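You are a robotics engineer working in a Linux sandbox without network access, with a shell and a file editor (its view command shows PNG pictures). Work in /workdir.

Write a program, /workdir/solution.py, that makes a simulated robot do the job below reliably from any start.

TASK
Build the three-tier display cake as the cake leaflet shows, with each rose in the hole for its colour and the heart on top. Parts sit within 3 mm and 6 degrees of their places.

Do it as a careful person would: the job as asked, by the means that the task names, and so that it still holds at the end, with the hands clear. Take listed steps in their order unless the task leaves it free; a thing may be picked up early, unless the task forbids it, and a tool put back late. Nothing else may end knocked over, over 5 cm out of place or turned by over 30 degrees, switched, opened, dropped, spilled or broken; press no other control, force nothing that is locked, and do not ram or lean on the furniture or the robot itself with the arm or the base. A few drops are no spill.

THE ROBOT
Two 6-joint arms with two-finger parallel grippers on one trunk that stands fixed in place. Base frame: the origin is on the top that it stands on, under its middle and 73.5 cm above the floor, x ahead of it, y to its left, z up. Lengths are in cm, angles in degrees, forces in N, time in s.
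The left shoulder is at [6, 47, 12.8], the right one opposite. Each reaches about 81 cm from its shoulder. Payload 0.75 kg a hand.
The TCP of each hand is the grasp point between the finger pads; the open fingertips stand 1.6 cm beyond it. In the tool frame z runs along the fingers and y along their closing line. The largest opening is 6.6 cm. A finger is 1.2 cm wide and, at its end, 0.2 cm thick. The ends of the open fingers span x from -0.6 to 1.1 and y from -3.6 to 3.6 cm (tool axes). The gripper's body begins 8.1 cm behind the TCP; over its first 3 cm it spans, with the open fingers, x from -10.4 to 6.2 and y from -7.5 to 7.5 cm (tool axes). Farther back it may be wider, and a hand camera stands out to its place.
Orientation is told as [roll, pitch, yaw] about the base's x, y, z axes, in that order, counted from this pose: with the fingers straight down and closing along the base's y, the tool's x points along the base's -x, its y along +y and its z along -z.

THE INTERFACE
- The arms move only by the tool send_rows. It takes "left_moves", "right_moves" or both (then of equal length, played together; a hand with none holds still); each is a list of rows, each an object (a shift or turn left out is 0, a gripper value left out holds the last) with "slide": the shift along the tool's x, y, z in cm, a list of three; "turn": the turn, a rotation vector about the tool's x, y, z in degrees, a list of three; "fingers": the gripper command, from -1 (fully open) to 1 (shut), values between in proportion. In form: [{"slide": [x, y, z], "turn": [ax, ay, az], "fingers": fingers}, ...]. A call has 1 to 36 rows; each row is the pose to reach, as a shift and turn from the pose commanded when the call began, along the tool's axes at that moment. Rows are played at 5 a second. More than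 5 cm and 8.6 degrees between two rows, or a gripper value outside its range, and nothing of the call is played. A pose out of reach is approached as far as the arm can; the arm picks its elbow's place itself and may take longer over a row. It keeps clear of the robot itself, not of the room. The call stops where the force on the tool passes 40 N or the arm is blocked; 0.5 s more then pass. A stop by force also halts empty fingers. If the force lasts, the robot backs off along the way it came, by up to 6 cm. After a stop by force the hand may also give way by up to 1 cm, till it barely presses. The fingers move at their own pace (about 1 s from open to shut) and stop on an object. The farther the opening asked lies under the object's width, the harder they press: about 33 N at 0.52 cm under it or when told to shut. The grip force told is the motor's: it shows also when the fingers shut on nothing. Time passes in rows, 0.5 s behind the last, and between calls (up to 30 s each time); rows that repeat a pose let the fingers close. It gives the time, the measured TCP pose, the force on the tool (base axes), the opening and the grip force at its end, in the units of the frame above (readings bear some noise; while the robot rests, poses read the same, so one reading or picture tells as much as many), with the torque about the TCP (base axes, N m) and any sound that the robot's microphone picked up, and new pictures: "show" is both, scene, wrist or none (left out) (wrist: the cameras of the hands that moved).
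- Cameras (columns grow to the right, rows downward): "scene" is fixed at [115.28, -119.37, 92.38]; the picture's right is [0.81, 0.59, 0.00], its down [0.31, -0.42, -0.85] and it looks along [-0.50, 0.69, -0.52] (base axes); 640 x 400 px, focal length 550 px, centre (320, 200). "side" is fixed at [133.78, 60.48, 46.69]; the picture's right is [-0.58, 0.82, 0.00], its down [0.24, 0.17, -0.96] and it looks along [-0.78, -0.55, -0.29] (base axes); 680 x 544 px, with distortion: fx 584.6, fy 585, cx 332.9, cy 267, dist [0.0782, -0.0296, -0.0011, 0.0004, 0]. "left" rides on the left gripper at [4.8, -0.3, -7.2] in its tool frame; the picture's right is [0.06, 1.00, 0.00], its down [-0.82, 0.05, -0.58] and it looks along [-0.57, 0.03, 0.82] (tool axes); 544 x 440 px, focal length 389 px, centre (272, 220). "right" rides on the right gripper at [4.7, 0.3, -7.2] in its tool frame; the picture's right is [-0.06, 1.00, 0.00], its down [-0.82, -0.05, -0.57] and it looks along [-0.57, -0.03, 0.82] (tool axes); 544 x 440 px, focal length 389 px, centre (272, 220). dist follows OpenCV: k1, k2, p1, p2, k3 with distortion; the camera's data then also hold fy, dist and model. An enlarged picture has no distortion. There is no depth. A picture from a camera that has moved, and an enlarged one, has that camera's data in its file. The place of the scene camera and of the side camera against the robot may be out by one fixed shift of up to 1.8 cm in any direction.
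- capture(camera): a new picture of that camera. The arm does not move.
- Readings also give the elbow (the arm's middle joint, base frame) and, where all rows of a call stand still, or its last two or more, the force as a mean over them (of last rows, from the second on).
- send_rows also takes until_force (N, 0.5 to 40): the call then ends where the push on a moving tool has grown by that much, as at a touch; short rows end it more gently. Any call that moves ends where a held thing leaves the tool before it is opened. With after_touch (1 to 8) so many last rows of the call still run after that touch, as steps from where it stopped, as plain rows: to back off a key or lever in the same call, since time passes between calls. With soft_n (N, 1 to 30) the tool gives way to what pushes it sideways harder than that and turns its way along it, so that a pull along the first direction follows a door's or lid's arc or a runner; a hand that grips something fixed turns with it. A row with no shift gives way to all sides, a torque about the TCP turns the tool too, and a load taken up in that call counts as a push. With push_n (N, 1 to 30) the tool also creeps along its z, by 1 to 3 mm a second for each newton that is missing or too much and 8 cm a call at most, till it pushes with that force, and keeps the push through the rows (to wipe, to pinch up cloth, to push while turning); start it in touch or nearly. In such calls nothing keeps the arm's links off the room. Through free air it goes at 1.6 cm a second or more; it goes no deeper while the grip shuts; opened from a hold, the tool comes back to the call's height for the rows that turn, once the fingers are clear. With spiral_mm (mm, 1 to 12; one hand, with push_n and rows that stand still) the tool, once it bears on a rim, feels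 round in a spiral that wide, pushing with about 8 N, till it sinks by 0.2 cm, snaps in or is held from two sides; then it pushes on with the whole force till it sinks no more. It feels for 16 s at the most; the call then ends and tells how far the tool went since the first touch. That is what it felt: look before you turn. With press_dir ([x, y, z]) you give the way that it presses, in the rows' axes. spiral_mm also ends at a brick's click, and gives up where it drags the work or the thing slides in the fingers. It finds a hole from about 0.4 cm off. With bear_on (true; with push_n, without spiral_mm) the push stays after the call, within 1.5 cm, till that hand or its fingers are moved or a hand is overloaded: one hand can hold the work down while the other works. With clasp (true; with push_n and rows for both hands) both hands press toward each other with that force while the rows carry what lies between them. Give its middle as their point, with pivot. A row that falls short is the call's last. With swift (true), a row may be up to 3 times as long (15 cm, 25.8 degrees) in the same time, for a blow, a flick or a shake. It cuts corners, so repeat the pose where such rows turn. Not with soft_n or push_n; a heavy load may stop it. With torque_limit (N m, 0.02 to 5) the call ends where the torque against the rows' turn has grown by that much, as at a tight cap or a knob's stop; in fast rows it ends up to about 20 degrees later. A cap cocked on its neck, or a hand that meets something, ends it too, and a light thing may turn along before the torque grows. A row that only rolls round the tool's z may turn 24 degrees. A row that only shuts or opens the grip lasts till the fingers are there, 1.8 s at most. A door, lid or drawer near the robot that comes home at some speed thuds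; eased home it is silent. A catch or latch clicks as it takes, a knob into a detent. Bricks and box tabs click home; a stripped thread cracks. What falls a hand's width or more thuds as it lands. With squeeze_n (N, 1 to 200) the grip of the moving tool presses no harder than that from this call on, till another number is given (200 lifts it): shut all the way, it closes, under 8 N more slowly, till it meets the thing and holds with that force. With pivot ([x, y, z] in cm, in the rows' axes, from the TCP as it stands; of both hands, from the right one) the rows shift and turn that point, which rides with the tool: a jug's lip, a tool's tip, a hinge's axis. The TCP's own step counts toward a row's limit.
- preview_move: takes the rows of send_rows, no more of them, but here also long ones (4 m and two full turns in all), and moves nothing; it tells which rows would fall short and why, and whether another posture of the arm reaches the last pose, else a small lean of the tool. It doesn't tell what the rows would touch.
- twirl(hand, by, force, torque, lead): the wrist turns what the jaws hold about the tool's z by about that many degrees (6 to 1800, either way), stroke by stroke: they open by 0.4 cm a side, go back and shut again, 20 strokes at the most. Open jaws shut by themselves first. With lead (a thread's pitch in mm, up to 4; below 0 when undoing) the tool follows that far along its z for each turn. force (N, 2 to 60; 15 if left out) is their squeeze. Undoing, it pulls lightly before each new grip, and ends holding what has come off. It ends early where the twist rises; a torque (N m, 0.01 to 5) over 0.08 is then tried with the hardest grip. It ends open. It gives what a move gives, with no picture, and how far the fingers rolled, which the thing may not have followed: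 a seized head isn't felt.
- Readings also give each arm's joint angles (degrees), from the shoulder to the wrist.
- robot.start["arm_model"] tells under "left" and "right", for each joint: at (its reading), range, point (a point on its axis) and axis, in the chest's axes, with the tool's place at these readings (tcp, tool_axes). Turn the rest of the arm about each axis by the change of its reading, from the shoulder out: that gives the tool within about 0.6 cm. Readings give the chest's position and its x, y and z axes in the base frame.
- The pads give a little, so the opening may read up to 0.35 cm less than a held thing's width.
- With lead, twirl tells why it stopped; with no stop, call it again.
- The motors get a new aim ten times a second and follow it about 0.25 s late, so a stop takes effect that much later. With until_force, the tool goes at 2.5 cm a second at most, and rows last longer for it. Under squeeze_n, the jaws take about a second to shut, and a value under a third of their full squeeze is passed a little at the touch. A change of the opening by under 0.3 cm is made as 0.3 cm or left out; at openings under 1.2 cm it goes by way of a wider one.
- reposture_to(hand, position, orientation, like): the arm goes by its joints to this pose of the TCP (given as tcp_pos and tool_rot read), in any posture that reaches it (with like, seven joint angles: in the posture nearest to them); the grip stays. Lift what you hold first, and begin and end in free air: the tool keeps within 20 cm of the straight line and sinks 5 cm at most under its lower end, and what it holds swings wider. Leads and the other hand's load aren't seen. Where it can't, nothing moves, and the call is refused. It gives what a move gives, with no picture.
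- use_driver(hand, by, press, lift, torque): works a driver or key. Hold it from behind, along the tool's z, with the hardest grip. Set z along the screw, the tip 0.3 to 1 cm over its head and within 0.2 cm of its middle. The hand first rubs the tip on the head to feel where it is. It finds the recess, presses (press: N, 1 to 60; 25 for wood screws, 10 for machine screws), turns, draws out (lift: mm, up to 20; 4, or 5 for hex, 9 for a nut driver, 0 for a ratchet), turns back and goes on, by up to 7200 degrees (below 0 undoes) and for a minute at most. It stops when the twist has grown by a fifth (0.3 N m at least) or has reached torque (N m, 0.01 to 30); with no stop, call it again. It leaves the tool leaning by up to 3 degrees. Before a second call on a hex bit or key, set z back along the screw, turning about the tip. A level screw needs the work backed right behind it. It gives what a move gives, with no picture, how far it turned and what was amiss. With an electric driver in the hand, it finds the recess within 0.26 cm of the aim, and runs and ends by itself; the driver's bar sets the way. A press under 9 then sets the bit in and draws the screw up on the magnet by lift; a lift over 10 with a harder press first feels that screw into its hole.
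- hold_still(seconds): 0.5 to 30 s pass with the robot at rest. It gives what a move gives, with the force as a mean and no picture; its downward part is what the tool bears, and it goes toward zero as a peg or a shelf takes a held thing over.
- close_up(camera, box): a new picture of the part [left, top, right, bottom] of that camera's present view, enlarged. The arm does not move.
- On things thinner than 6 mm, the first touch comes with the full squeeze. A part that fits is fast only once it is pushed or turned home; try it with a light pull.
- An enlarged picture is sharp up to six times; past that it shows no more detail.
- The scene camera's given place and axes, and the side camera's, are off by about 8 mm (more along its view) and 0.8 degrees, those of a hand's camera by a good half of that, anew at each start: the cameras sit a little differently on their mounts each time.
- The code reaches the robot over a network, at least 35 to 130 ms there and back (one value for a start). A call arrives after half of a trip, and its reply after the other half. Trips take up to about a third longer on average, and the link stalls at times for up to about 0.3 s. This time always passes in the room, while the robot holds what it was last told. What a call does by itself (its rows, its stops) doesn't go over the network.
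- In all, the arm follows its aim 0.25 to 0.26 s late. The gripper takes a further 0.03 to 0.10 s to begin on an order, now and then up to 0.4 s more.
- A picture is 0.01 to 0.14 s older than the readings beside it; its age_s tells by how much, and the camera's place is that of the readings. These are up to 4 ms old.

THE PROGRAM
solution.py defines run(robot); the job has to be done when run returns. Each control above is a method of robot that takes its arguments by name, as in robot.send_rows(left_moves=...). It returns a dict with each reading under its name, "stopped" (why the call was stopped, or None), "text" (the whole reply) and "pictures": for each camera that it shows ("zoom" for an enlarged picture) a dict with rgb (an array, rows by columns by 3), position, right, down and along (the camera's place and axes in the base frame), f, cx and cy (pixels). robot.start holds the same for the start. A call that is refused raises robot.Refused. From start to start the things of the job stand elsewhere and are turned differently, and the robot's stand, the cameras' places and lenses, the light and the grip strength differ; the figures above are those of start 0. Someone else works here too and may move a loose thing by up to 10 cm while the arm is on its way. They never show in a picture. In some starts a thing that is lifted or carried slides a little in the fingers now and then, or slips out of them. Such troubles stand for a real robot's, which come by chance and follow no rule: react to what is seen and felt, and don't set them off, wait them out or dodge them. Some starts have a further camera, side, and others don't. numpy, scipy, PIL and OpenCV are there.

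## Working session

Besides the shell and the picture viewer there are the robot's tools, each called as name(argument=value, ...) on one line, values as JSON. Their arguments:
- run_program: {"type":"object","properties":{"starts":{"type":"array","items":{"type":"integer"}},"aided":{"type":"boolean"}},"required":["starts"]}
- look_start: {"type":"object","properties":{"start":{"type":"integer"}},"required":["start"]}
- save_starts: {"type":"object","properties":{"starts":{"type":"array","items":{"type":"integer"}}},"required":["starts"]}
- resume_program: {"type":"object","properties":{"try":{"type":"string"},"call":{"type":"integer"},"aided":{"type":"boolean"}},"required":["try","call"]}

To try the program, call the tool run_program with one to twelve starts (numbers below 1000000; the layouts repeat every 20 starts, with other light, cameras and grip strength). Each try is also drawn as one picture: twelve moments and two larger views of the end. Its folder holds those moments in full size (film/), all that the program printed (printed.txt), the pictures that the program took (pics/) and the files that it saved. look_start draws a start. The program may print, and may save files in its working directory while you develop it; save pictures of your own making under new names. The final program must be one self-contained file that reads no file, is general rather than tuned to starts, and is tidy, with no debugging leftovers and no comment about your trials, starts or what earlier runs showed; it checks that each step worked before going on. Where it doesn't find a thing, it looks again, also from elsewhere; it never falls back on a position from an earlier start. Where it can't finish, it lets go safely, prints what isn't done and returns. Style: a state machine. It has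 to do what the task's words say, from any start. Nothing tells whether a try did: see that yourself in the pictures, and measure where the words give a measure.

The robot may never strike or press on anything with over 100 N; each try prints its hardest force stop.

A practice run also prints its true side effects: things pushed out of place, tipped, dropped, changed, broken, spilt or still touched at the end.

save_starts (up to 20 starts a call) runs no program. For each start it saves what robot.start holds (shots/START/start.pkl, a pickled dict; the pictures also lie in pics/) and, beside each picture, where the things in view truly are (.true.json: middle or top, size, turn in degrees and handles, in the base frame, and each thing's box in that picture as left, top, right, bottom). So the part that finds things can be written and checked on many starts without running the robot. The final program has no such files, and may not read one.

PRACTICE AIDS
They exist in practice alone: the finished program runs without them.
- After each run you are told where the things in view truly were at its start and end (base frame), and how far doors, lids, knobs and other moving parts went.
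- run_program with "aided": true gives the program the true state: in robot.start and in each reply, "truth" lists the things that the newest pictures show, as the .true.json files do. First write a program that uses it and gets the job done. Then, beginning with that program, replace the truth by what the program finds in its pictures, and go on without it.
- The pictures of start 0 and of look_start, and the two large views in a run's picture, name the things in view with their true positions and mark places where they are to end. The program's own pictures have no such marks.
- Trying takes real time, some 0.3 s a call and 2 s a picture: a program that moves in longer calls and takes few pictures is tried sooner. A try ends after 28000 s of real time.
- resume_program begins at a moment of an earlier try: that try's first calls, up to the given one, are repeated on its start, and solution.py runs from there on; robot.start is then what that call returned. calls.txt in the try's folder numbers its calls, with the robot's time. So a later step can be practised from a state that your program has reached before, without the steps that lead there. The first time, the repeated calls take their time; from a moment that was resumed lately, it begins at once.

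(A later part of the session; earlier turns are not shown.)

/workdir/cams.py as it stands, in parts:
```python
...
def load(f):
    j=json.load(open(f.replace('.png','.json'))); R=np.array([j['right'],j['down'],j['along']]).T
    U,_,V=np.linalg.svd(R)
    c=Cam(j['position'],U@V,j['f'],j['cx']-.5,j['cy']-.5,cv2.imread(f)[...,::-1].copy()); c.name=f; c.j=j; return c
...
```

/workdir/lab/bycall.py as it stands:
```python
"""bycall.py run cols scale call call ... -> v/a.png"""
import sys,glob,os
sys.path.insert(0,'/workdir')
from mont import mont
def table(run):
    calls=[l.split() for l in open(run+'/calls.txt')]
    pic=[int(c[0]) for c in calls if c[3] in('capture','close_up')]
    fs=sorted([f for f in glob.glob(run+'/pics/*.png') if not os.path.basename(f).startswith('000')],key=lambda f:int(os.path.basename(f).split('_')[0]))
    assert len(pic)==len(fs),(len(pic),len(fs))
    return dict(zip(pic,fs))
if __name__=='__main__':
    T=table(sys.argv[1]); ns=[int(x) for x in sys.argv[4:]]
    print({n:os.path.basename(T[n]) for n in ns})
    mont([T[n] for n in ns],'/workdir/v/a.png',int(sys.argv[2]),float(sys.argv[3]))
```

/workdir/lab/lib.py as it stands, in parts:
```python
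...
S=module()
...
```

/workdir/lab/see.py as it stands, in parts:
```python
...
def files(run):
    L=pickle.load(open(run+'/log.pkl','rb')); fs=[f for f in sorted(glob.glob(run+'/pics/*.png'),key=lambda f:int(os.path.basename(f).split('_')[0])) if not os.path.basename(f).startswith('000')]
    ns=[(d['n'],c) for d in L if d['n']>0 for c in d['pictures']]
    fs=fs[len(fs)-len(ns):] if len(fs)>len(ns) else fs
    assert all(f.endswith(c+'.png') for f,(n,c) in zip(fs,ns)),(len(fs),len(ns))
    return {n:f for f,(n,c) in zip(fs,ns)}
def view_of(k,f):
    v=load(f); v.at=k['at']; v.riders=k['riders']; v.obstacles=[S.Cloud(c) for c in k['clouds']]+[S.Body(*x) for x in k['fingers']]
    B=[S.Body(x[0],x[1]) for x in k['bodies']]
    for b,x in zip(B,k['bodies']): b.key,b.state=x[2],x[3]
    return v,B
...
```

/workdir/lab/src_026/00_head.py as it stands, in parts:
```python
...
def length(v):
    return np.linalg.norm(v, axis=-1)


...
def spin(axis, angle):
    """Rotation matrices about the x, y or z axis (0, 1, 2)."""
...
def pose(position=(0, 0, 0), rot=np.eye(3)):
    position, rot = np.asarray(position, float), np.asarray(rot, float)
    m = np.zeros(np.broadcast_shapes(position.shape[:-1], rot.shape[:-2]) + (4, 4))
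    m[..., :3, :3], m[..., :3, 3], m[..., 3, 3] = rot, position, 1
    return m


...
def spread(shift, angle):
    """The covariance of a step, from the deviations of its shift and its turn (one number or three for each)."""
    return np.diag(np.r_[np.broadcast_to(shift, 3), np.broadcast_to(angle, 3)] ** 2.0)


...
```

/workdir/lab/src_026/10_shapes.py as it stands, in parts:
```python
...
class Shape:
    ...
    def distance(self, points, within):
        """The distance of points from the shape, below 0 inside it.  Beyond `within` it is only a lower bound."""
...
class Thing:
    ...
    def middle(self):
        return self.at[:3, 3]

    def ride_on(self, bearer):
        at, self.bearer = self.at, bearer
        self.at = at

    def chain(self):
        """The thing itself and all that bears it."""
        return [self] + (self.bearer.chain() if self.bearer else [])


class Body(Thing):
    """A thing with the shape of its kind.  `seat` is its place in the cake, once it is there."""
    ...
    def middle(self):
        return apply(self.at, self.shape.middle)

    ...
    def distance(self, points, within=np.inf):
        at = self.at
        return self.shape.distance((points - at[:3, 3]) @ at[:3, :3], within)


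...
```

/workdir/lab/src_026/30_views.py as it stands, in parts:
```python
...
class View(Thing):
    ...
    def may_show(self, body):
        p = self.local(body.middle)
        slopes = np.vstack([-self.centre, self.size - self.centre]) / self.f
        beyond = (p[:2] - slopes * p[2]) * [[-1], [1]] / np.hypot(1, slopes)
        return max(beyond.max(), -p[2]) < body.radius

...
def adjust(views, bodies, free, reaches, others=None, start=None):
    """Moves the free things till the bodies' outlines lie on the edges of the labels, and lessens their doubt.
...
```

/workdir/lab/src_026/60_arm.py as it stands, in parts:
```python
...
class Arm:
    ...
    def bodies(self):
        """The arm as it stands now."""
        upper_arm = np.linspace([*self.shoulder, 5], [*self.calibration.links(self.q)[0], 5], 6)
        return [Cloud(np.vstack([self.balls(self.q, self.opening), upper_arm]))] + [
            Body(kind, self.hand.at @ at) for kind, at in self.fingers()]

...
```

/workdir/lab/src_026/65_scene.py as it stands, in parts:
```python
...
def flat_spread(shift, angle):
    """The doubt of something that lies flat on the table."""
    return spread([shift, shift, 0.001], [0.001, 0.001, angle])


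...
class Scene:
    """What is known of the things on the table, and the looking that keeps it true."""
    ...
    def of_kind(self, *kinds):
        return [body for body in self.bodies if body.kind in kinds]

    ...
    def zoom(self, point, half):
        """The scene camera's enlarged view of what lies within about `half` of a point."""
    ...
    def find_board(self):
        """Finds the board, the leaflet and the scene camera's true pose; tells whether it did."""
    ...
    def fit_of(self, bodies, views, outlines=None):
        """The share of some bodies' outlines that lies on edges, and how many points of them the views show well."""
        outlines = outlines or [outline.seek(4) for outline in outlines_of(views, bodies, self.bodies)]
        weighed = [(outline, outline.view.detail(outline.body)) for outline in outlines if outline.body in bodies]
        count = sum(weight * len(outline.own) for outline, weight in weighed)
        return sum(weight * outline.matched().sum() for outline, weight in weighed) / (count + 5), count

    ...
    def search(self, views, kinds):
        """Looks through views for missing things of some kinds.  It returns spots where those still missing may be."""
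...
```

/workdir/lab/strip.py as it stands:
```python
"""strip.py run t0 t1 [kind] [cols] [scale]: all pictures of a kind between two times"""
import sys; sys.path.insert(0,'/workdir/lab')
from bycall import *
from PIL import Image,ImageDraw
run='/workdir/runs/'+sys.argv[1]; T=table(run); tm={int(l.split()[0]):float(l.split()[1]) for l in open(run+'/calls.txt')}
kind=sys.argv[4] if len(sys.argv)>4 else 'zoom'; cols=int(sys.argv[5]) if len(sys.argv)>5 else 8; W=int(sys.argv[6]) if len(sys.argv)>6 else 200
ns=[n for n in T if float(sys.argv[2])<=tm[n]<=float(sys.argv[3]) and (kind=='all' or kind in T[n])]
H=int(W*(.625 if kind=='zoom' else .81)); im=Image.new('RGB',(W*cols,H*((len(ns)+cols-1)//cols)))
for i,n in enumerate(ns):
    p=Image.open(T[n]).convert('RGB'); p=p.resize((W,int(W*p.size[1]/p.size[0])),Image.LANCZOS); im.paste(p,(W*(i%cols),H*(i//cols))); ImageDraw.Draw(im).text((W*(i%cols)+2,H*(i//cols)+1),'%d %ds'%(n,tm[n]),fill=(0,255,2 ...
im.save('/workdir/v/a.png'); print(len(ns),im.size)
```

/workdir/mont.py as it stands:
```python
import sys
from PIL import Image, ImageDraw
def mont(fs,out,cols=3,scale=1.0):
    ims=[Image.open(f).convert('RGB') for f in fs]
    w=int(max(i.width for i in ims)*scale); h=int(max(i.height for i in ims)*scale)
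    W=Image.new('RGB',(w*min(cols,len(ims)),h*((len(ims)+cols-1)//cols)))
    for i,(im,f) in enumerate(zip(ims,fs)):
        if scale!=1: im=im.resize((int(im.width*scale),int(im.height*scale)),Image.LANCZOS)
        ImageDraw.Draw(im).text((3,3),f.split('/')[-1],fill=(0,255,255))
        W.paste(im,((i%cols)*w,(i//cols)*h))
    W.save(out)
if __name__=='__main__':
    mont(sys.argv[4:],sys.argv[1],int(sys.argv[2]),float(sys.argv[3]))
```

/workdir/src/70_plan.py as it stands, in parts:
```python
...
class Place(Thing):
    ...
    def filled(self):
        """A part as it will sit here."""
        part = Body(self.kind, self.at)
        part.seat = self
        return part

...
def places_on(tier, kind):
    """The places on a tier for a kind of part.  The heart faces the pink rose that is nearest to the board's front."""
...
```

View /workdir/v/a.png

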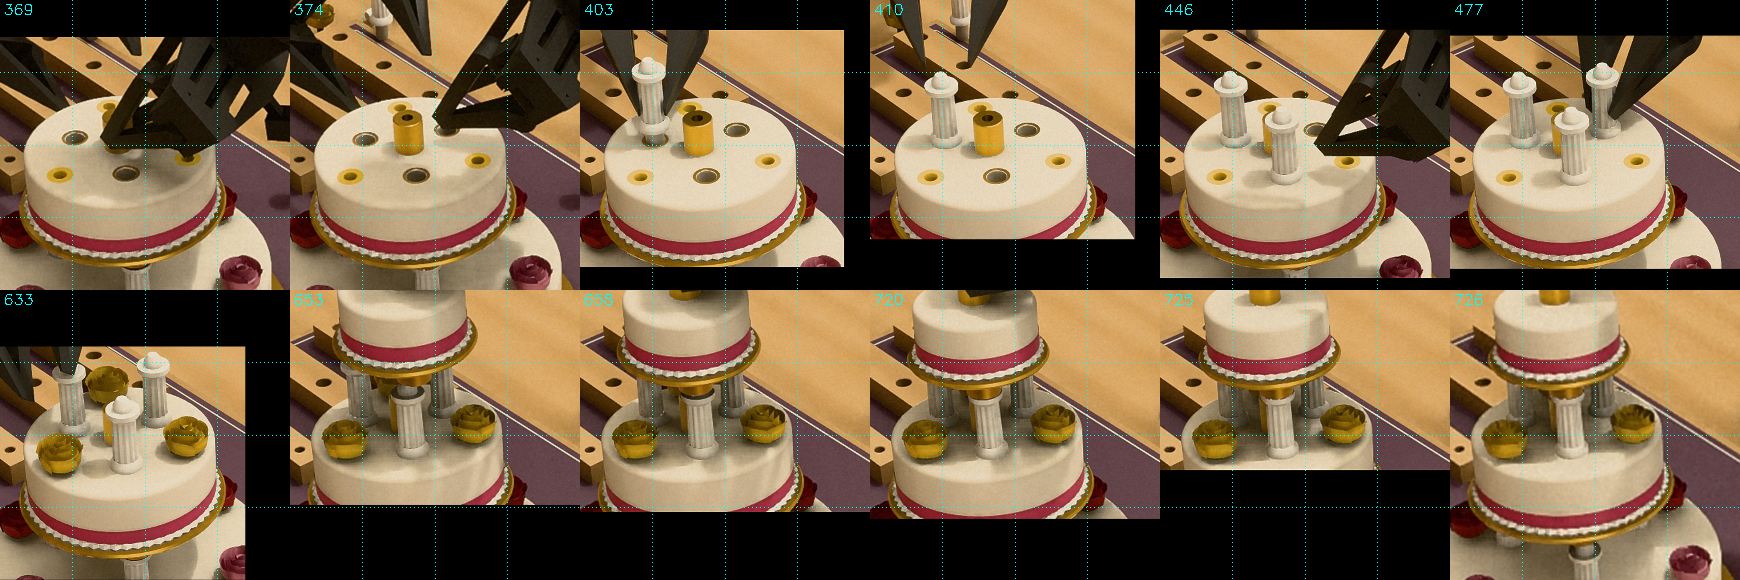

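```bash
cd /workdir && ls runs/035_start383/film; python3 lab/strip.py 035_start383 897 932 all 4 430; cat src/62_router.py src/50_reach.py
```

```text
00_0s.png
01_40s.png
02_115s.png
03_169s.png
04_238s.png
05_337s.png
06_525s.png
07_728s.png
08_903s.png
09_1060s.png
10_1324s.png
11_1540s.png
11 (1720, 1044)

# ---------------------------------------------------------------------------------------------- free ways

LIFTS = ((3, 0), (6, 0), (6, 3), (10, 2), (15, 5), (21, 8), (28, 12))  # shifts up and toward the shoulder
FREE_HEIGHT = 35  # over all that is on the table
JOINT_SWEEP = np.array([1, 1, 0.8, 0.4, 0.4, 0.25])  # about how far the hand moves for a degree of each joint


class Router:
    """Finds joint angles that lead an arm to a goal with a margin to the bodies.  Near the ends the margin is less."""

    def __init__(self, arm, goal, bodies, margin):
        self.arm, self.bodies, self.margin, ends = arm, bodies, margin, np.array([arm.q, goal])
        self.ends, self.end_places, self.end_gaps = ends, arm.tool_at(ends)[:, :3, 3], arm.gaps(ends, bodies, margin)

    def is_free(self, start, end):
        arm, q = self.arm, np.linspace(start, end, int(np.abs((end - start) * JOINT_SWEEP).max() / 1.5) + 3)
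        tools = arm.tool_at(q)
        if arm.is_laden() and angle_between((tools @ arm.held.offset)[:, :3, 2], UP).max() > 25:
            return False
        needed = (self.end_gaps - 0.15 + 0.3 * length(tools[:, None, :3, 3] - self.end_places)).min(1)
        return (arm.gaps(q, self.bodies, self.margin) >= np.minimum(needed, self.margin - 0.01)).all()

    def lifted(self, q):
        """Free ways from one of the ends, among them those that lift the tool."""
        tool, inward = self.arm.tool_at(q), -heading(q[0])
        options = self.arm.joints_for(np.array([raised(tool, rise * UP + back * inward) for rise, back in LIFTS]))
        return [[q]] + [[q, option] for option in options if spare_travel(option) > 0 and self.is_free(q, option)]

    def plain_way(self):
        """The straight way, or else the shortest that leads over what is between; None if there is none."""
        if self.is_free(*self.ends):
            return [self.ends[1]]
        pairs = list(itertools.product(*map(self.lifted, self.ends)))
        ways = [a + b[::-1] for a, b in pairs]
        ways += [a + [(a[-1] + b[-1]) / 2 - [0, up, 0, 0, 0, 0]] + b[::-1] for a, b in pairs for up in (10, 25)]
        ways.sort(key=lambda way: np.abs(np.diff(way, axis=0)).max(1).sum())
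        return next((way[1:] for way in ways if all(map(self.is_free, way[::-1], way[-2::-1]))), None)

    def winding_way(self):
        """A way found by growing a tree of random free steps from each end till they meet, or None."""
        arm, trees = self.arm, [self.lifted(q) for q in self.ends]

        def nearest(tree, q):
            return min(tree, key=lambda way: length((way[-1] - q) * JOINT_SWEEP))

        for step in range(600):
            aim = self.ends[0] + RANDOM.random() * (self.ends[1] - self.ends[0])
            aim = np.clip(aim + RANDOM.normal([0, -12, 0, 0, 0, 0], [15, 15, 20, 25, 25, 25]), JOINT_LOW, JOINT_HIGH)
            way = nearest(trees[step % 2], aim)
            if step % 4 < 2:  # out of a tight spot the hand has to climb without turning
                way = min(trees[step % 2], key=lambda other: abs(arm.tool_at(other[-1])[2, 3] - RANDOM.normal(FREE_HEIGHT, 3)))
                aim = arm.nearest_joints(raised(arm.tool_at(way[-1]), RANDOM.normal(3 * UP, 4)))
            q = way[-1] + (aim - way[-1]) * min(1, RANDOM.uniform(4, 20) / length((aim - way[-1]) * JOINT_SWEEP))
            if arm.is_laden():
                tool = arm.tool_at(q)
                q = arm.nearest_joints(pose(tool[:3, 3], turn_onto((tool @ arm.held.offset)[:3, 2], UP) @ tool[:3, :3]))
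            if spare_travel(q) > 0 and self.is_free(way[-1], q):
                trees[step % 2].append(way + [q])
                there, back = (nearest(tree, q) for tree in trees)
                if self.is_free(there[-1], back[-1]):
                    return self.shortened(there + back[::-1])
        return None

    def shortened(self, way):
        kept = [0]
        while kept[-1] < len(way) - 1:
            onward = range(len(way) - 1, kept[-1] + 1, -1)
            kept.append(next((i for i in onward if self.is_free(way[kept[-1]], way[i])), kept[-1] + 1))
        return [way[i] for i in kept[1:]]

# ---------------------------------------------------------------------------------------------- reach and clearance

SHOULDERS = {"left": np.array([6.0, 47.0, 12.8]), "right": np.array([6.0, -47.0, 12.8])}
UPPER_ARM, FOREARM, WRIST_TO_TCP, ELBOW_BEND = 30.594, 30.0, 20.0, 11.31
JOINT_LOW, JOINT_HIGH = np.array([-130, -90, 24, -170, 7, -170]), np.array([130, 69.5, 165, 170, 123, 170])
JOINT_RESERVE = np.array([5, 4, 10, 8, 6, 8])
FINGERS_DOWN = np.diag([-1.0, 1.0, -1.0])
CAMERA_IN_TOOL, CAMERA_LOOKS = np.array([4.75, 0, -7.2]), unit([-0.57, 0, 0.82])
FULL_OPENING = 6.6


def links(shoulder, q):
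    """The elbow, the wrist and the tool's pose for joint angles."""
    q = np.moveaxis(np.asarray(q, float), -1, 0)
    waist = spin(2, q[0])
    forearm = waist @ spin(1, q[1] + q[2])
    rot = forearm @ spin(2, q[3]) @ spin(1, q[4]) @ spin(2, q[5])
    elbow = shoulder + UPPER_ARM * (waist @ spin(1, q[1] + ELBOW_BEND))[..., 2]
    wrist = elbow + FOREARM * forearm[..., 2]
    return elbow, wrist, pose(wrist + WRIST_TO_TCP * rot[..., 2], rot)


def joints_for(shoulder, tool, least_bend=0.1):
    """The joint angles for tool poses.  A wrist that lies too far out is drawn in till the elbow has the least bend."""
    w = tool[..., :3, 3] - WRIST_TO_TCP * tool[..., :3, 2] - shoulder
    far = np.clip(length(w), 1, length(UPPER_ARM * heading(0) + FOREARM * heading(least_bend)))
    bend = np.degrees(np.arccos((far ** 2 - UPPER_ARM ** 2 - FOREARM ** 2) / (2 * UPPER_ARM * FOREARM)))
    lean = np.degrees(np.arctan2(length(w[..., :2]), w[..., 2])
                      - np.arccos((far ** 2 + UPPER_ARM ** 2 - FOREARM ** 2) / (2 * UPPER_ARM * far)))
    m = np.swapaxes(spin(2, bearing(w)) @ spin(1, lean + bend), -1, -2) @ tool[..., :3, :3]
    return np.stack([bearing(w), lean - ELBOW_BEND, bend + ELBOW_BEND, bearing(m[..., 2]), angle_between(m[..., 2], UP),
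                     bearing(m[..., 2, :] * [-1, 1, 1])], -1)


def spare_travel(q):
    """How far the joints are from their limits, in units of the reserve that a plan should keep."""
    return (np.minimum(q - JOINT_LOW, JOINT_HIGH - q) / JOINT_RESERVE).min(-1)


def tool_rot(azimuth, tilt, roll=0.0):
    """The fingers lean from straight down toward an azimuth; with no roll the camera is under the hand."""
    return spin(2, azimuth) @ spin(1, -np.asarray(tilt)) @ FINGERS_DOWN @ spin(2, roll)


def finger_balls(opening):
    """Balls (x, y, z, radius in the tool's axes) that cover the two fingers."""
    balls = []
    for back in (0, 0.5, 1.1, 1.8, 2.7, 3.7, 4.8, 6.0):
        xs = np.linspace(0.05 - 0.36 * back, 0.95 + 0.2 * back, 3)
        ys = (0.05,) if back == 0 else (0.05 + 0.1 * back, 0.12 + 0.44 * back)
        balls += [(x, side * (opening / 2 + y), 1.55 - back, 0.05) for x in xs for y in ys for side in (1, -1)]
    return np.array(balls)


def carriage_balls(opening):
    """Balls that cover the two carriages on which the fingers slide."""
    return np.array([(x, side * (opening / 2 + y), z, 1.2) for x, z in ((1.9, -5.3), (-1.3, -5.6), (1.5, -7.4))
                     for y in (1.6, 3.0) for side in (1, -1)])


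def palm_balls(opening):
    """Balls that cover the hand without its fingers."""
    balls = list(carriage_balls(opening))
    balls += [(x, y, -9.7, 1.9) for x in (-0.7, 1.0) for y in np.linspace(-6, 6, 7)]
    balls += [(5.2, 0, -8.0, 1.3), (4.0, 0, -10.0, 1.2), (-5.0, 0, -13.0, 2.2)]
    balls += [(x, y, z, 1.4) for x, z in ((-9.3, -11.0), (-7.9, -10.0), (-6.6, -9.1), (-7.4, -12.5)) for y in (-1.1, 1.1)]
    return np.array(balls + [(0, 0, z, 3.8) for z in (-13.5, -16.5, -20)])


@functools.cache
def body_balls(kind):
    """Balls that cover a part, in its own axes."""
    shape = SHAPES[kind]
    balls = []
    for x, y, z0, z1, r in shape.drums:
        if r < 1.5:
            inset = min(r, (z1 - z0) / 2)
            balls += [(x, y, z, r) for z in np.linspace(z0 + inset, z1 - inset, int((z1 - z0) / r) + 1)]
        else:
            balls += [(*(r * out[:2]), z, 0.1) for out in heading(np.arange(0, 360, 15)) for z in (z0, z1)]
    if shape.blocks:
        balls += [(*corner, 0.05) for corner in shape.edges[::3, 0]]
    return np.array(balls)


def moved_balls(at, balls):
    points = apply(at, balls[:, :3])
    return np.concatenate([points, np.broadcast_to(balls[:, 3:], points.shape[:-1] + (1,))], -1)


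class Table:
    """The table top with the arms' bases on it, as something to keep clear of."""

    kind, middle, radius = "table", np.zeros(3), np.inf

    @staticmethod
    def distance(points, within=np.inf):
        out = np.hypot(points[..., 0] - SHOULDERS["left"][0], np.abs(points[..., 1]) - SHOULDERS["left"][1])
        return np.minimum(points[..., 2], np.maximum(out - 11, points[..., 2] - 18))


def clearance(balls, bodies, enough=3.0):
    """For each set of balls the least gap to the bodies, up to `enough`."""
    points, radii = balls[..., :3], balls[..., 3]
    least = np.full(len(balls), float(enough))
    middles = (points.max(-2) + points.min(-2)) / 2
    spans = (length(points - middles[:, None]) + radii).max(-1)
    for body in bodies:
        near = (length(middles - body.middle) - spans - body.radius < least) & (least > -0.8)
        if near.any():
            gaps = body.distance(points[near], enough + radii[near]) - radii[near]
            least[near] = np.minimum(least[near], gaps.min(-1))
    return least


def finger_clearance(tools, opening, bodies, enough):
    """The fingers' gap at tool poses.  They may come closer to the table and the board, which a touch doesn't move."""
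    balls = moved_balls(tools, finger_balls(opening))
    firm = [body for body in bodies if body.kind in ("table", "board")]
    return np.minimum(clearance(balls, firm, enough) + 0.15, clearance(balls, [b for b in bodies if b not in firm], enough))
```

View /workdir/v/a.png

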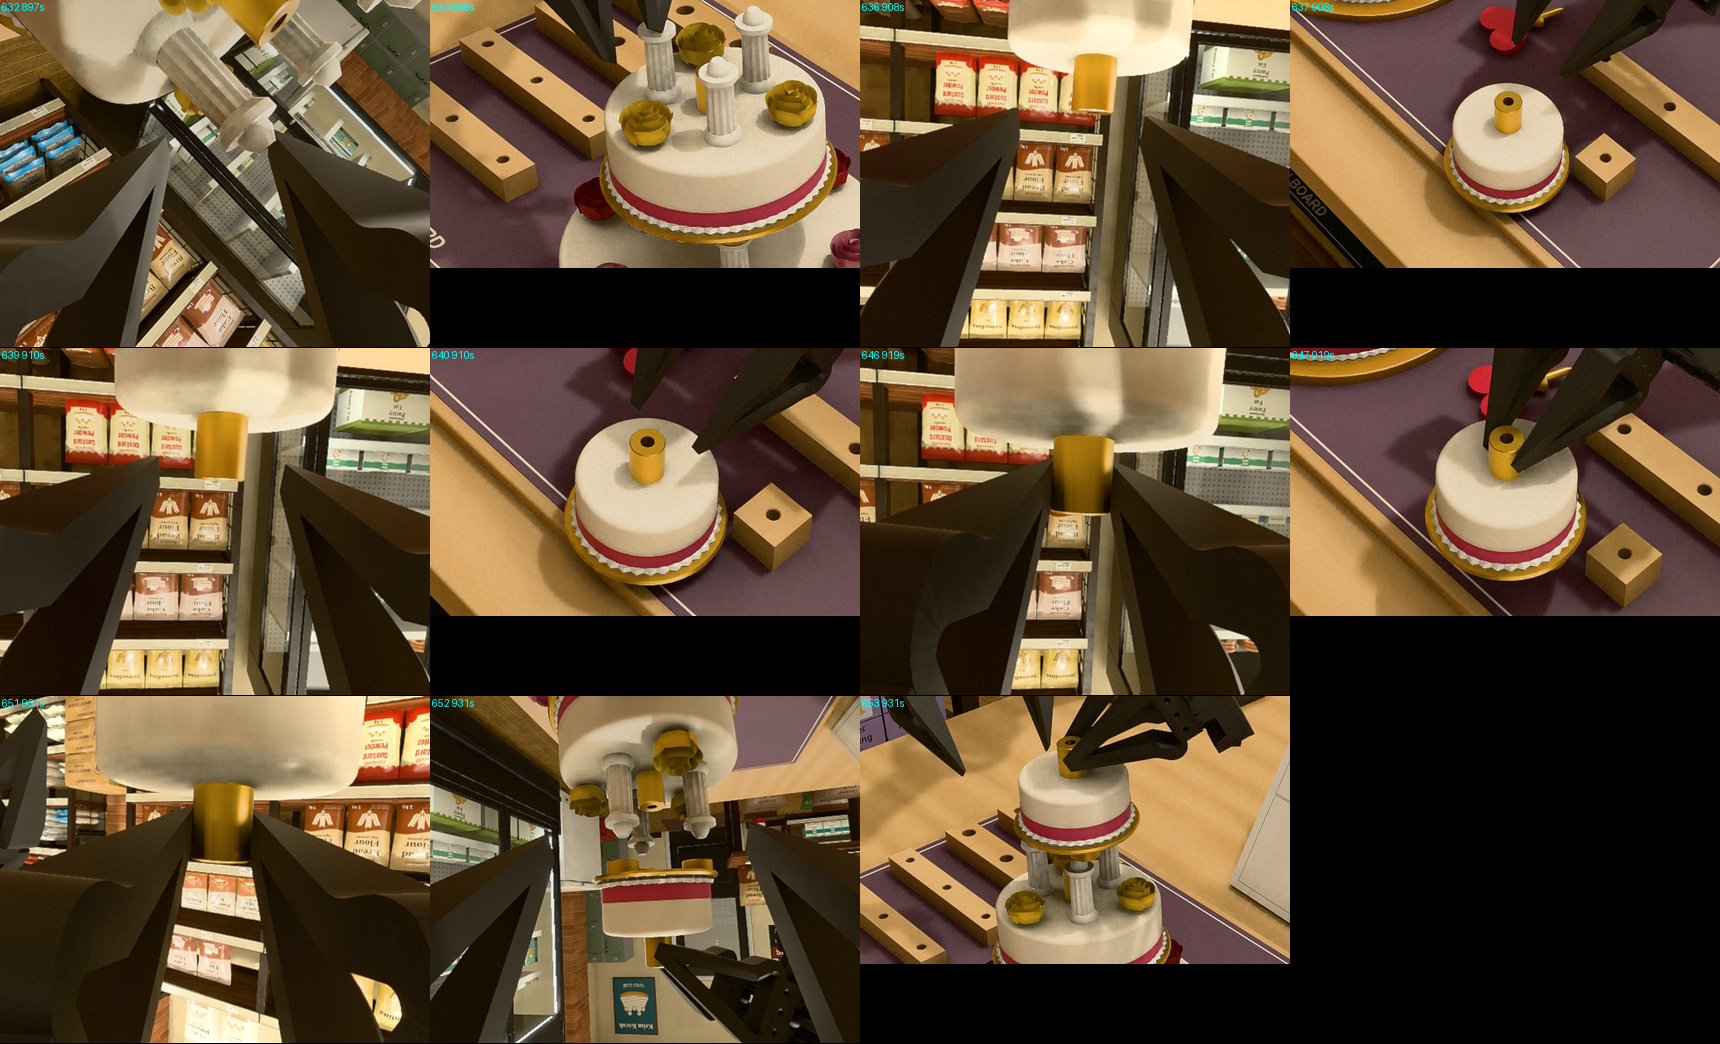

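```bash
cd /workdir && sed -n 630,636p runs/035_start383/calls.txt; python3 - <<'E'
import cv2,json,numpy as np
r='runs/035_start383/'
j=json.load(open(r+'pics/000_scene.json')); d=np.array([57.4,.5,15])-j['position']; z=d@j['along']; u=j['cx']+j['f']*(d@j['right'])/z; v=j['cy']+j['f']*(d@j['down'])/z
ims=[]
for f in('07_728s','08_903s','09_1060s'):
    im=cv2.imread(r+'film/'+f+'.png'); k=im.shape[1]/640; s=6/k
    im=cv2.warpAffine(im,np.array([[s,0,250-s*u*k],[0,s,250-s*v*k]]),(500,500),flags=cv2.INTER_CUBIC)
    for k in range(1,10): im[k*50,::4]=im[::4,k*50]=(255,255,0)
    ims.append(im)
cv2.imwrite('v/a.png',np.hstack(ims))
E
```

```text
630 895.4 s send_rows
631 897.8 s send_rows
632 897.9 s capture
633 898.0 s close_up
634 903.1 s send_rows
635 908.1 s send_rows
636 908.2 s capture
```

View /workdir/v/a.png

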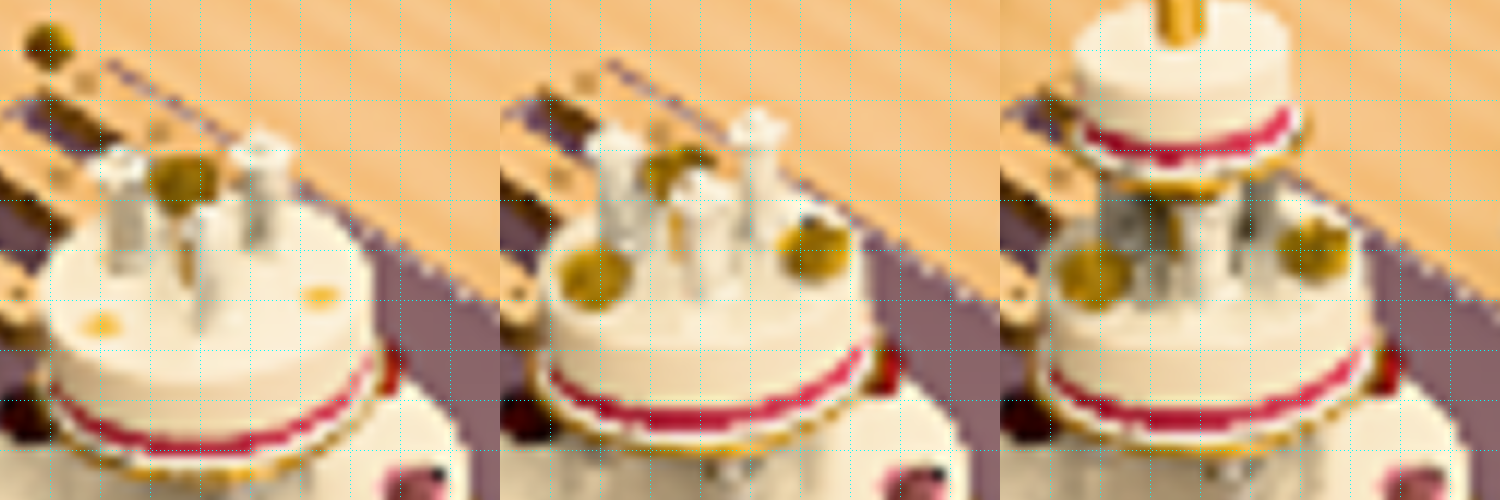

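```bash
cd /workdir/lab && sed -n 1,30p l2.py | cut -c1-220; grep -n "def \|^class " ../src/10_shapes.py ../src/30_views.py | cut -c1-150 | sed 's#../src/##'; sed -n '/def leave_seat/,/^$/p;/def level/,/^$/p' ../src/*0_*.py
```

```text
"""labels the pictures of state-machine runs: l2.py name run ...   (aided runs: the truth corrects beliefs)"""
from see import *
from label import render,ball_mask,Writer,blend
KIND={'bottom tier':'bottom','middle tier':'middle','pillar':'pillar','red rose':'red','pink rose':'pink','yellow rose':'yellow'}
MID=dict(bottom=2.9,middle=3.7,pillar=3.25,red=1.85,pink=1.85,yellow=1.85)
seek=S.Outline.seek
def use_raw(on): S.Outline.seek=raw_edges if on else seek
def centre(b): return S.apply(b.at,[0,0,MID[b.kind]])
def placed(b,c,axis): R=S.turn_onto(b.axis,axis)@b.at[:3,:3]; return S.pose(c-R[:,2]*MID[b.kind],R)
def with_tilt(axis,tilt,closing=None):
    """axes with the true tilt, nearest first"""
    A=S.heading(np.arange(0,360,2.))*np.sin(np.radians(tilt))+np.cos(np.radians(tilt))*S.UP
    return A[np.argmin(S.angle_between(A,axis))]
def raw_ag(V,b,B): return S.agreement([o.seek(3) for o in S.outlines_of(V,[b],B)])
def fill_in(run,K,F):
    """gives looks that lack the heart its likeliest pose"""
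    has=[(k['n'],x) for k in K for x in k['bodies'] if x[0]=='heart']
    if not has:
        V=[]
        for k in [k for k in K if k['tag']=='survey'][:32]:
            v,B=view_of(k,F[k['n']]); c=v.chances; l=render(v,B)[0][::2,::2]
            for a,b in((S.RED,S.HEART),(S.YELLOW,S.PIN)):
                m=cv2.dilate((l==a).astype(np.uint8),np.ones((7,7)))==0; c[m,b]+=c[m,a]; c[m,a]=0
            V.append(v)
        use_raw(0); s=S.Search(V,B); H=[s.refine('heart',at) for at in s.likely_poses('heart',S.SEARCH_AREA)]; use_raw(1)
        for h in H: h.doubt=S.spread(.3,8); S.adjust(V,[h],[h],(6,4,3),B); h.a=raw_ag(V,h,B)
        print('hearts',[(h.middle,h.axis,round(h.a,2)) for h in H])
        if H: has=[(0,('heart',max(H,key=lambda h:h.a).at,0,''))]
    for k in K:
        if has and not any(x[0]=='heart' for x in k['bodies']):
10_shapes.py:15:class Shape:
10_shapes.py:22:    def __init__(self, profiles=(), blocks=(), drums=()):
10_shapes.py:49:    def cast(self, origin, rays):
10_shapes.py:75:    def curves(self, eye, spacing):
10_shapes.py:96:    def distance(self, points, within):
10_shapes.py:113:def box(xs, ys, zs):
10_shapes.py:117:def disc(x, y, z, radius, label):
10_shapes.py:121:def three(radius, first):
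10_shapes.py:126:class Thing:
10_shapes.py:132:    def __init__(self, at, doubt=None, bearer=None):
10_shapes.py:137:    def at(self):
10_shapes.py:141:    def at(self, at):
10_shapes.py:145:    def middle(self):
10_shapes.py:148:    def ride_on(self, bearer):
10_shapes.py:152:    def chain(self):
10_shapes.py:157:class Body(Thing):
10_shapes.py:160:    def __init__(self, kind, at, doubt=None, bearer=None):
10_shapes.py:167:    def middle(self):
10_shapes.py:171:    def axis(self):
10_shapes.py:174:    def is_held(self):
10_shapes.py:177:    def level(self):
10_shapes.py:182:    def leave_seat(self):
10_shapes.py:186:    def cast(self, origin, rays):
10_shapes.py:195:    def distance(self, points, within=np.inf):
10_shapes.py:200:class Cloud:
10_shapes.py:205:    def __init__(self, balls):
10_shapes.py:210:    def cast(self, origin, rays):
10_shapes.py:219:    def distance(self, points, within=np.inf):
10_shapes.py:224:def cast_all(bodies, origin, rays):
30_views.py:4:def camera_pose(picture):
30_views.py:9:class View(Thing):
30_views.py:12:    def __init__(self, picture, bearer=None, offset=np.eye(4)):
30_views.py:20:    def chances(self):
30_views.py:24:    def tones(self):
30_views.py:30:    def eye(self):
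30_views.py:33:    def local(self, points):
30_views.py:37:    def project(self, points):
30_views.py:41:    def rays(self, pixels):
30_views.py:45:    def shows(self, points, border=0):
30_views.py:50:    def may_show(self, body):
30_views.py:56:    def chances_at(self, pixels):
30_views.py:60:    def chances_in_sight(self, points, bodies):
30_views.py:66:    def detail(self, thing):
30_views.py:70:    def screens(self):
30_views.py:75:class Outline:
30_views.py:78:    def __init__(self, body, view, others=(), spacing=5.0):
30_views.py:101:    def contrast(self):
30_views.py:111:    def seek(self, reach):
30_views.py:128:    def sharpen(self, some, pixels, reach):
30_views.py:146:    def misfit(self):
30_views.py:156:    def matched(self):
30_views.py:162:def step_rates(points, rate, about):
30_views.py:167:def outlines_of(views, bodies, others, spacing=6.0):
30_views.py:175:def adjust(views, bodies, free, reaches, others=None, start=None):
30_views.py:212:def agreement(outlines):
30_views.py:217:def rough_camera(view, bodies):
    def level(self):
        """Rolls a round part that lies, which changes nothing, till its y axis is level like the fingers that take it."""
        if self.kind in ("pillar", *ROSES) and abs(self.axis[2]) < 0.95:
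            self.at = pose(self.at[:3, 3], spin(2, bearing(self.axis)) @ spin(1, angle_between(self.axis, UP)))

    def leave_seat(self):
        self.seat = None
        self.ride_on(None)
```

```bash
cd /workdir/lab && cat see.py | cut -c1-260; sed -n 126,198p ../src/10_shapes.py; cat > s1.py <<'E'
from see import *
import re,collections
rows=[]
for run in sorted(glob.glob('/workdir/runs/0[23]*')):
    if not os.path.exists(run+'/looks.pkl') or not os.path.exists(run+'/trace.txt'): continue
    K={k['n']:k for k in pickle.load(open(run+'/looks.pkl','rb'))}; L=open(run+'/trace.txt').read().split('\n')
    for i,l in enumerate(L):
        if l.endswith('] insert') and L[i-1].startswith('   look'):
            n=int(re.search(r'\[(\d+)',L[i-1]).group(1)); k=K[n]; held=[b for b in k['bodies'] if b[3]=='held']
            if not held or held[0][0] not in('pillar',*S.ROSES): continue
            tip=held[0][1][:3,3]
            if tip[2]<6: continue
            j=next(j for j in range(i+1,len(L)) if L[j].startswith('[') or j==len(L)-1); bad=any("doesn't go" in x for x in L[i:j])
            if not bad and L[j].endswith('release'): bad=any('does not sit' in x for x in L[j:j+6])
            B=[S.Body(b[0],b[1]) for b in k['bodies'] if b[3]!='held']; pts=np.linspace(tip+[0,0,.2],k['at'][:3,3],24)[3:]
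            rows.append((run[-12:],n,held[0][0],tip[2]>12,min(b.distance(pts,2).min() for b in B),bad))
c=collections.defaultdict(list)
for r in rows: c[('pillar' if r[2]=='pillar' else 'rose',r[3],int(np.digitize(r[4],[-.2,.1,.4])))].append(r[5])
for k in sorted(c): print(k,len(c[k]),sum(c[k]))
print([(r[0],r[1],r[2],round(r[4],1)) for r in rows if r[5]])
E
python3 s1.py | sed 's/np.float64//g; s/np\.//g'
```

```text
# usage: see.py run n1 n2 ... [k=zoom] [cols=] [net=1] [raw=1]
from lib import *
def files(run):
    L=pickle.load(open(run+'/log.pkl','rb')); fs=[f for f in sorted(glob.glob(run+'/pics/*.png'),key=lambda f:int(os.path.basename(f).split('_')[0])) if not os.path.basename(f).startswith('000')]
    ns=[(d['n'],c) for d in L if d['n']>0 for c in d['pictures']]
    fs=fs[len(fs)-len(ns):] if len(fs)>len(ns) else fs
    assert all(f.endswith(c+'.png') for f,(n,c) in zip(fs,ns)),(len(fs),len(ns))
    return {n:f for f,(n,c) in zip(fs,ns)}
def view_of(k,f):
    v=load(f); v.at=k['at']; v.riders=k['riders']; v.obstacles=[S.Cloud(c) for c in k['clouds']]+[S.Body(*x) for x in k['fingers']]
    B=[S.Body(x[0],x[1]) for x in k['bodies']]
    for b,x in zip(B,k['bodies']): b.key,b.state=x[2],x[3]
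    return v,B
PAL=np.array([[60,60,60],[120,80,160],[150,150,90],[0,0,0],[255,255,255],[255,150,200],[200,200,100],[0,120,0],[0,255,0],[0,90,90],[150,0,0],[160,80,110],[140,140,0],[0,200,255],[0,100,255],[0,255,200],[255,0,0],[255,120,180],[255,255,0],[0,160,60],[255,0,255]
def netpic(v): return cv2.resize((v.chances@PAL).astype(np.uint8),None,fx=2,fy=2)
def rundir(r): return r if '/' in r else sorted(glob.glob('/workdir/runs/%s*'%r))[-1]
if __name__=='__main__':
    run=rundir(sys.argv[1]); o=dict(a.split('=') for a in sys.argv[2:] if '=' in a); F=files(run); K={k['n']:k for k in pickle.load(open(run+'/looks.pkl','rb'))}; ims=[]
    for n in [int(a) for a in sys.argv[2:] if '=' not in a]:
        if n in K: v,B=view_of(K[n],F[n])
        else: v,B=load(F[n]),[]
        k=float(o.get('k',1)); crop=eval(o['crop']) if 'crop' in o else None
        if 'raw' in o: v.riders=[]; v.obstacles=[]; B=[]
        ims.append(overlay(v,B,k,crop,str(n),spacing=float(o.get('sp',4))))
        if 'net' in o:
            im=cv2.resize(netpic(v),None,fx=k,fy=k)
            if crop: im=im[int(crop[1]*k):int(crop[3]*k),int(crop[0]*k):int(crop[2]*k)]
            ims.append(im)
    wr('a.png',grid(ims,int(o.get('cols',2))))
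class Thing:
    """Something at a pose, which may ride on a bearer.

    `offset` is its pose in the bearer's axes, and `doubt` the covariance of a step (as in nudged) about its middle.
    """

    def __init__(self, at, doubt=None, bearer=None):
        self.bearer, self.doubt = bearer, doubt
        self.at = at

    @property
    def at(self):
        return self.bearer.at @ self.offset if self.bearer else self.offset

    @at.setter
    def at(self, at):
        self.offset = inverse(self.bearer.at) @ at if self.bearer else at

    @property
    def middle(self):
        return self.at[:3, 3]

    def ride_on(self, bearer):
        at, self.bearer = self.at, bearer
        self.at = at

    def chain(self):
        """The thing itself and all that bears it."""
        return [self] + (self.bearer.chain() if self.bearer else [])


class Body(Thing):
    """A thing with the shape of its kind.  `seat` is its place in the cake, once it is there."""

    def __init__(self, kind, at, doubt=None, bearer=None):
        super().__init__(at, doubt, bearer)
        self.kind, self.shape = kind, SHAPES[kind]
        self.radius, self.labels = self.shape.radius, self.shape.labels
        self.seat, self.failures = None, collections.Counter()

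    @property
    def middle(self):
        return apply(self.at, self.shape.middle)

    @property
    def axis(self):
        return self.at[:3, 2]

    def is_held(self):
        return bool(self.bearer and not self.seat)

    def level(self):
        """Rolls a round part that lies, which changes nothing, till its y axis is level like the fingers that take it."""
        if self.kind in ("pillar", *ROSES) and abs(self.axis[2]) < 0.95:
            self.at = pose(self.at[:3, 3], spin(2, bearing(self.axis)) @ spin(1, angle_between(self.axis, UP)))

    def leave_seat(self):
        self.seat = None
        self.ride_on(None)

    def cast(self, origin, rays):
        far, label = np.full(len(rays), np.inf), np.full(len(rays), NOTHING)
        to_middle = self.middle - origin
        near = to_middle @ to_middle - (rays @ to_middle) ** 2 < (1.05 * self.shape.radius) ** 2
        if near.any():
            at = self.at
            far[near], label[near] = self.shape.cast((origin - at[:3, 3]) @ at[:3, :3], rays[near] @ at[:3, :3])
        return far, label

    def distance(self, points, within=np.inf):
        at = self.at
        return self.shape.distance((points - at[:3, 3]) @ at[:3, :3], within)

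('pillar', False_, 3) 201 7
('pillar', True_, 0) 31 2
('pillar', True_, 1) 21 0
('pillar', True_, 2) 5 0
('pillar', True_, 3) 137 1
('rose', False_, 0) 24 5
('rose', False_, 1) 13 0
('rose', False_, 2) 8 0
('rose', False_, 3) 324 7
('rose', True_, 0) 40 6
('rose', True_, 1) 15 0
('rose', True_, 2) 16 0
('rose', True_, 3) 111 1
[('020_start142', 721, 'pillar', (-0.3)), ('020_start142', 734, 'pillar', (-0.4)), ('020_start152', 524, 'yellow', (-0.6)), ('020_start152', 556, 'yellow', (-0.9)), ('020_start160', 205, 'pillar', (2.1)), ('023_start221', 313, 'pink', (1.2)), ('023_start223', 248, 'pink', (-0.7)), ('023_start223', 877, 'yellow', (-0.6)), ('023_start225', 245, 'pink', (1.7)), ('023_start228', 169, 'red', (-0.5)), ('023_start239', 429, 'pink', (1.1)), ('023_start239', 443, 'pink', (1.0)), ('024_start230', 652, 'yellow', (-0.7)), ('024_start233', 136, 'pillar', (1.2)), ('024_start242', 648, 'yellow', (-0.5)), ('028_start310', 529, 'pillar', (1.2)), ('028_start313', 181, 'pillar', (1.1)), ('028_start313', 255, 'red', (-0.9)), ('028_start323', 188, 'pink', (-0.7)), ('031_start352', 377, 'pink', (1.2)), ('032_start357', 211, 'pink', (-0.4)), ('032_start357', 615, 'yellow', (-0.4)), ('032_start361', 67, 'pillar', (1.2)), ('032_start361', 114, 'pillar', (1.2)), ('032_start361', 171, 'pillar', (1.2)), ('032_start361', 378, 'pink', (1.3)), ('033_start369', 289, 'red', (1.1)), ('033_start371', 142, 'pillar', (1.3)), ('033_start371', 808, 'yellow', (1.3))]
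```

```bash
cd /workdir/lab && sed -n 1,12p lib.py | cut -c1-200; cat > fin.py <<'E'
"""scene state of a final run, rebuilt from its pictures"""
from see import *
from bycall import table
import json
def pic(f): return dict(json.load(open(f[:-4]+'.json')),rgb=cv2.imread(f)[...,::-1].copy())
class Fake:
    def __init__(s,run): s.T=table(run); s.start=dict(pictures=dict(scene=pic(run+'/pics/000_scene.png'))); s.n=min(n for n in s.T if 'zoom' in s.T[n])
    def close_up(s,**k): return dict(pictures=dict(zoom=pic(s.T[s.n])))
def cake(run,xy,turn,good,roses=False):
    R=Fake('/workdir/runs/'+run); sc=S.Scene(R,[]); sc.find_board(); bot=S.Body('bottom',S.pose([*xy,1.2],S.spin(2,turn-90)),S.flat_spread(2,3)); sc.bodies.append(bot)
    S.adjust([sc.zoom([45,0,0],42)],[bot],[bot],(30,20,12,8,4))
    def fill(t,k):
        for p in S.places_on(t,k): b=p.filled(); b.ride_on(t); b.doubt=S.spread(.02,.2); sc.bodies.append(b)
        return b
    for k in('pillar','red','pink'): fill(bot,k)
    mid=fill(bot,'middle'); fill(mid,'pillar')
    if roses: fill(mid,'yellow')
    R.n=good; bot.doubt=S.flat_spread(.5,3); S.adjust([sc.zoom(mid.middle,7)],sc.bodies,[bot,sc.camera],(30,20,12,8,4,3))
    return R,sc,mid
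E
cat > s2.py <<'E'
from fin import *
import time
def test(sc,mid,v):
    group=[b for b in sc.bodies if mid in b.chain()]; at=mid.at; f0,c=sc.fit_of(group,[v]); t=time.process_time()
    mid.doubt=S.spread(.3,3); S.adjust([v],group,[mid],(22,14,9,6,4),sc.bodies); f1=sc.fit_of(group,[v])[0]; g=S.gap(at,mid.at,mid.middle); mid.at=at
    return f0,f1,c,S.length(g[:3]),S.length(g[3:]),time.process_time()-t
for run,xy,turn,good,ro,ns in(('035_start383',(57.4,.5),90,633,1,(633,653,658,725)),('035_start381',(42.5,-2.5),90,513,0,(525,529,534,538,550,555,561,566,579)),('035_start380',(47,-.9),69,583,0,(611,644,649,653,686,691,696,726))):
    R,sc,mid=cake(run,xy,turn,good,ro)
    for R.n in ns: print(run,R.n,np.round(test(sc,mid,sc.zoom(mid.middle,7)),2))
rows=[]
for run in sorted(glob.glob('/workdir/runs/033*')):
    F=files(run); K=[k for k in pickle.load(open(run+'/looks.pkl','rb')) if k['cam']=='zoom' and any(b[0]=='middle' and b[3]=='seat' for b in k['bodies'])]
    for k in K:
        v,B=view_of(k,F[k['n']]); sc.bodies=B; mid=sc.of_kind('middle')[0]
        if not v.may_show(mid): continue
        for b in B:
            if b.state=='seat' and b is not mid and b.middle[2]>15: b.ride_on(mid)
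        rows.append((int(run[-3:]),k['n'],*test(sc,mid,v)))
A=np.array(rows); print(len(A),'gain pct',np.percentile(A[:,3]-A[:,2],[50,90,99,100]),'d',np.percentile(A[:,5],[50,90,99,100]),'f0',np.percentile(A[A[:,4]>40,2],[0,1,10,50])); print(A[np.argsort(A[:,2]-A[:,3])[:5]].round(2))
E
python3 s2.py
```

```text
import os
os.environ.setdefault('OPENBLAS_NUM_THREADS','1')
import sys,types,glob,json,pickle,numpy as np,cv2
sys.path.insert(0,'/workdir/lab')
np.set_printoptions(linewidth=200,suppress=True,precision=2)
def module(pat='/workdir/src/*.py'):
    S=types.ModuleType('sol'); sys.modules['sol']=S
    for f in sorted(glob.glob(pat)): exec(compile(open(f).read(),f,'exec'),S.__dict__)
    return S
S=module()
def load(f):
    j=json.load(open(f.replace('.png','.json'))); j['rgb']=cv2.imread(f)[...,::-1].copy(); v=S.View(j); v.name=f; v.told=v.at.copy(); v.j=j; return v
035_start383 633 [  0.68   0.69 698.     0.02   0.44   0.17]
035_start383 653 [  0.12   0.52 463.     0.69   5.04   0.15]
035_start383 658 [  0.12   0.49 486.     0.65   5.17   0.15]
035_start383 725 [  0.11   0.42 390.     0.77   5.26   0.14]
035_start381 525 [  0.6    0.61 549.     0.11   0.22   0.11]
035_start381 529 [  0.61   0.62 549.     0.11   0.24   0.11]
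035_start381 534 [  0.13   0.6  549.     0.2    2.49   0.11]
035_start381 538 [  0.33   0.65 530.     0.11   0.97   0.11]
035_start381 550 [  0.28   0.6  549.     0.12   0.91   0.11]
035_start381 555 [  0.04   0.61 549.     0.59   7.05   0.11]
035_start381 561 [  0.04   0.32 539.     0.54   4.8    0.11]
035_start381 566 [  0.03   0.74 423.     0.56   4.82   0.09]
035_start381 579 [  0.03   0.7  484.     0.6    4.74   0.1 ]
035_start380 611 [  0.24   0.24 550.     0.03   0.44   0.11]
035_start380 644 [  0.23   0.23 547.     0.12   0.53   0.11]
035_start380 649 [  0.2    0.2  547.     0.09   0.64   0.11]
035_start380 653 [  0.27   0.26 542.     0.02   0.52   0.11]
035_start380 686 [  0.19   0.2  547.     0.05   0.73   0.11]
035_start380 691 [  0.03   0.16 550.     0.76   5.52   0.11]
035_start380 696 [  0.02   0.72 454.     0.7    4.82   0.1 ]
035_start380 726 [  0.01   0.7  485.     0.69   4.89   0.1 ]
416 gain pct [0.   0.01 0.02 0.05] d [0.1  0.22 0.34 0.49] f0 [0.42 0.49 0.61 0.72]
[[371.   590.     0.73   0.78 175.     0.15   0.48   0.05]
 [364.   518.     0.46   0.49  44.     0.07   1.76   0.04]
 [367.   669.     0.5    0.53  52.     0.08   0.75   0.06]
 [370.   892.     0.61   0.64 198.     0.22   0.74   0.13]
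 [371.   586.     0.78   0.8  203.     0.1    0.3    0.06]]
```

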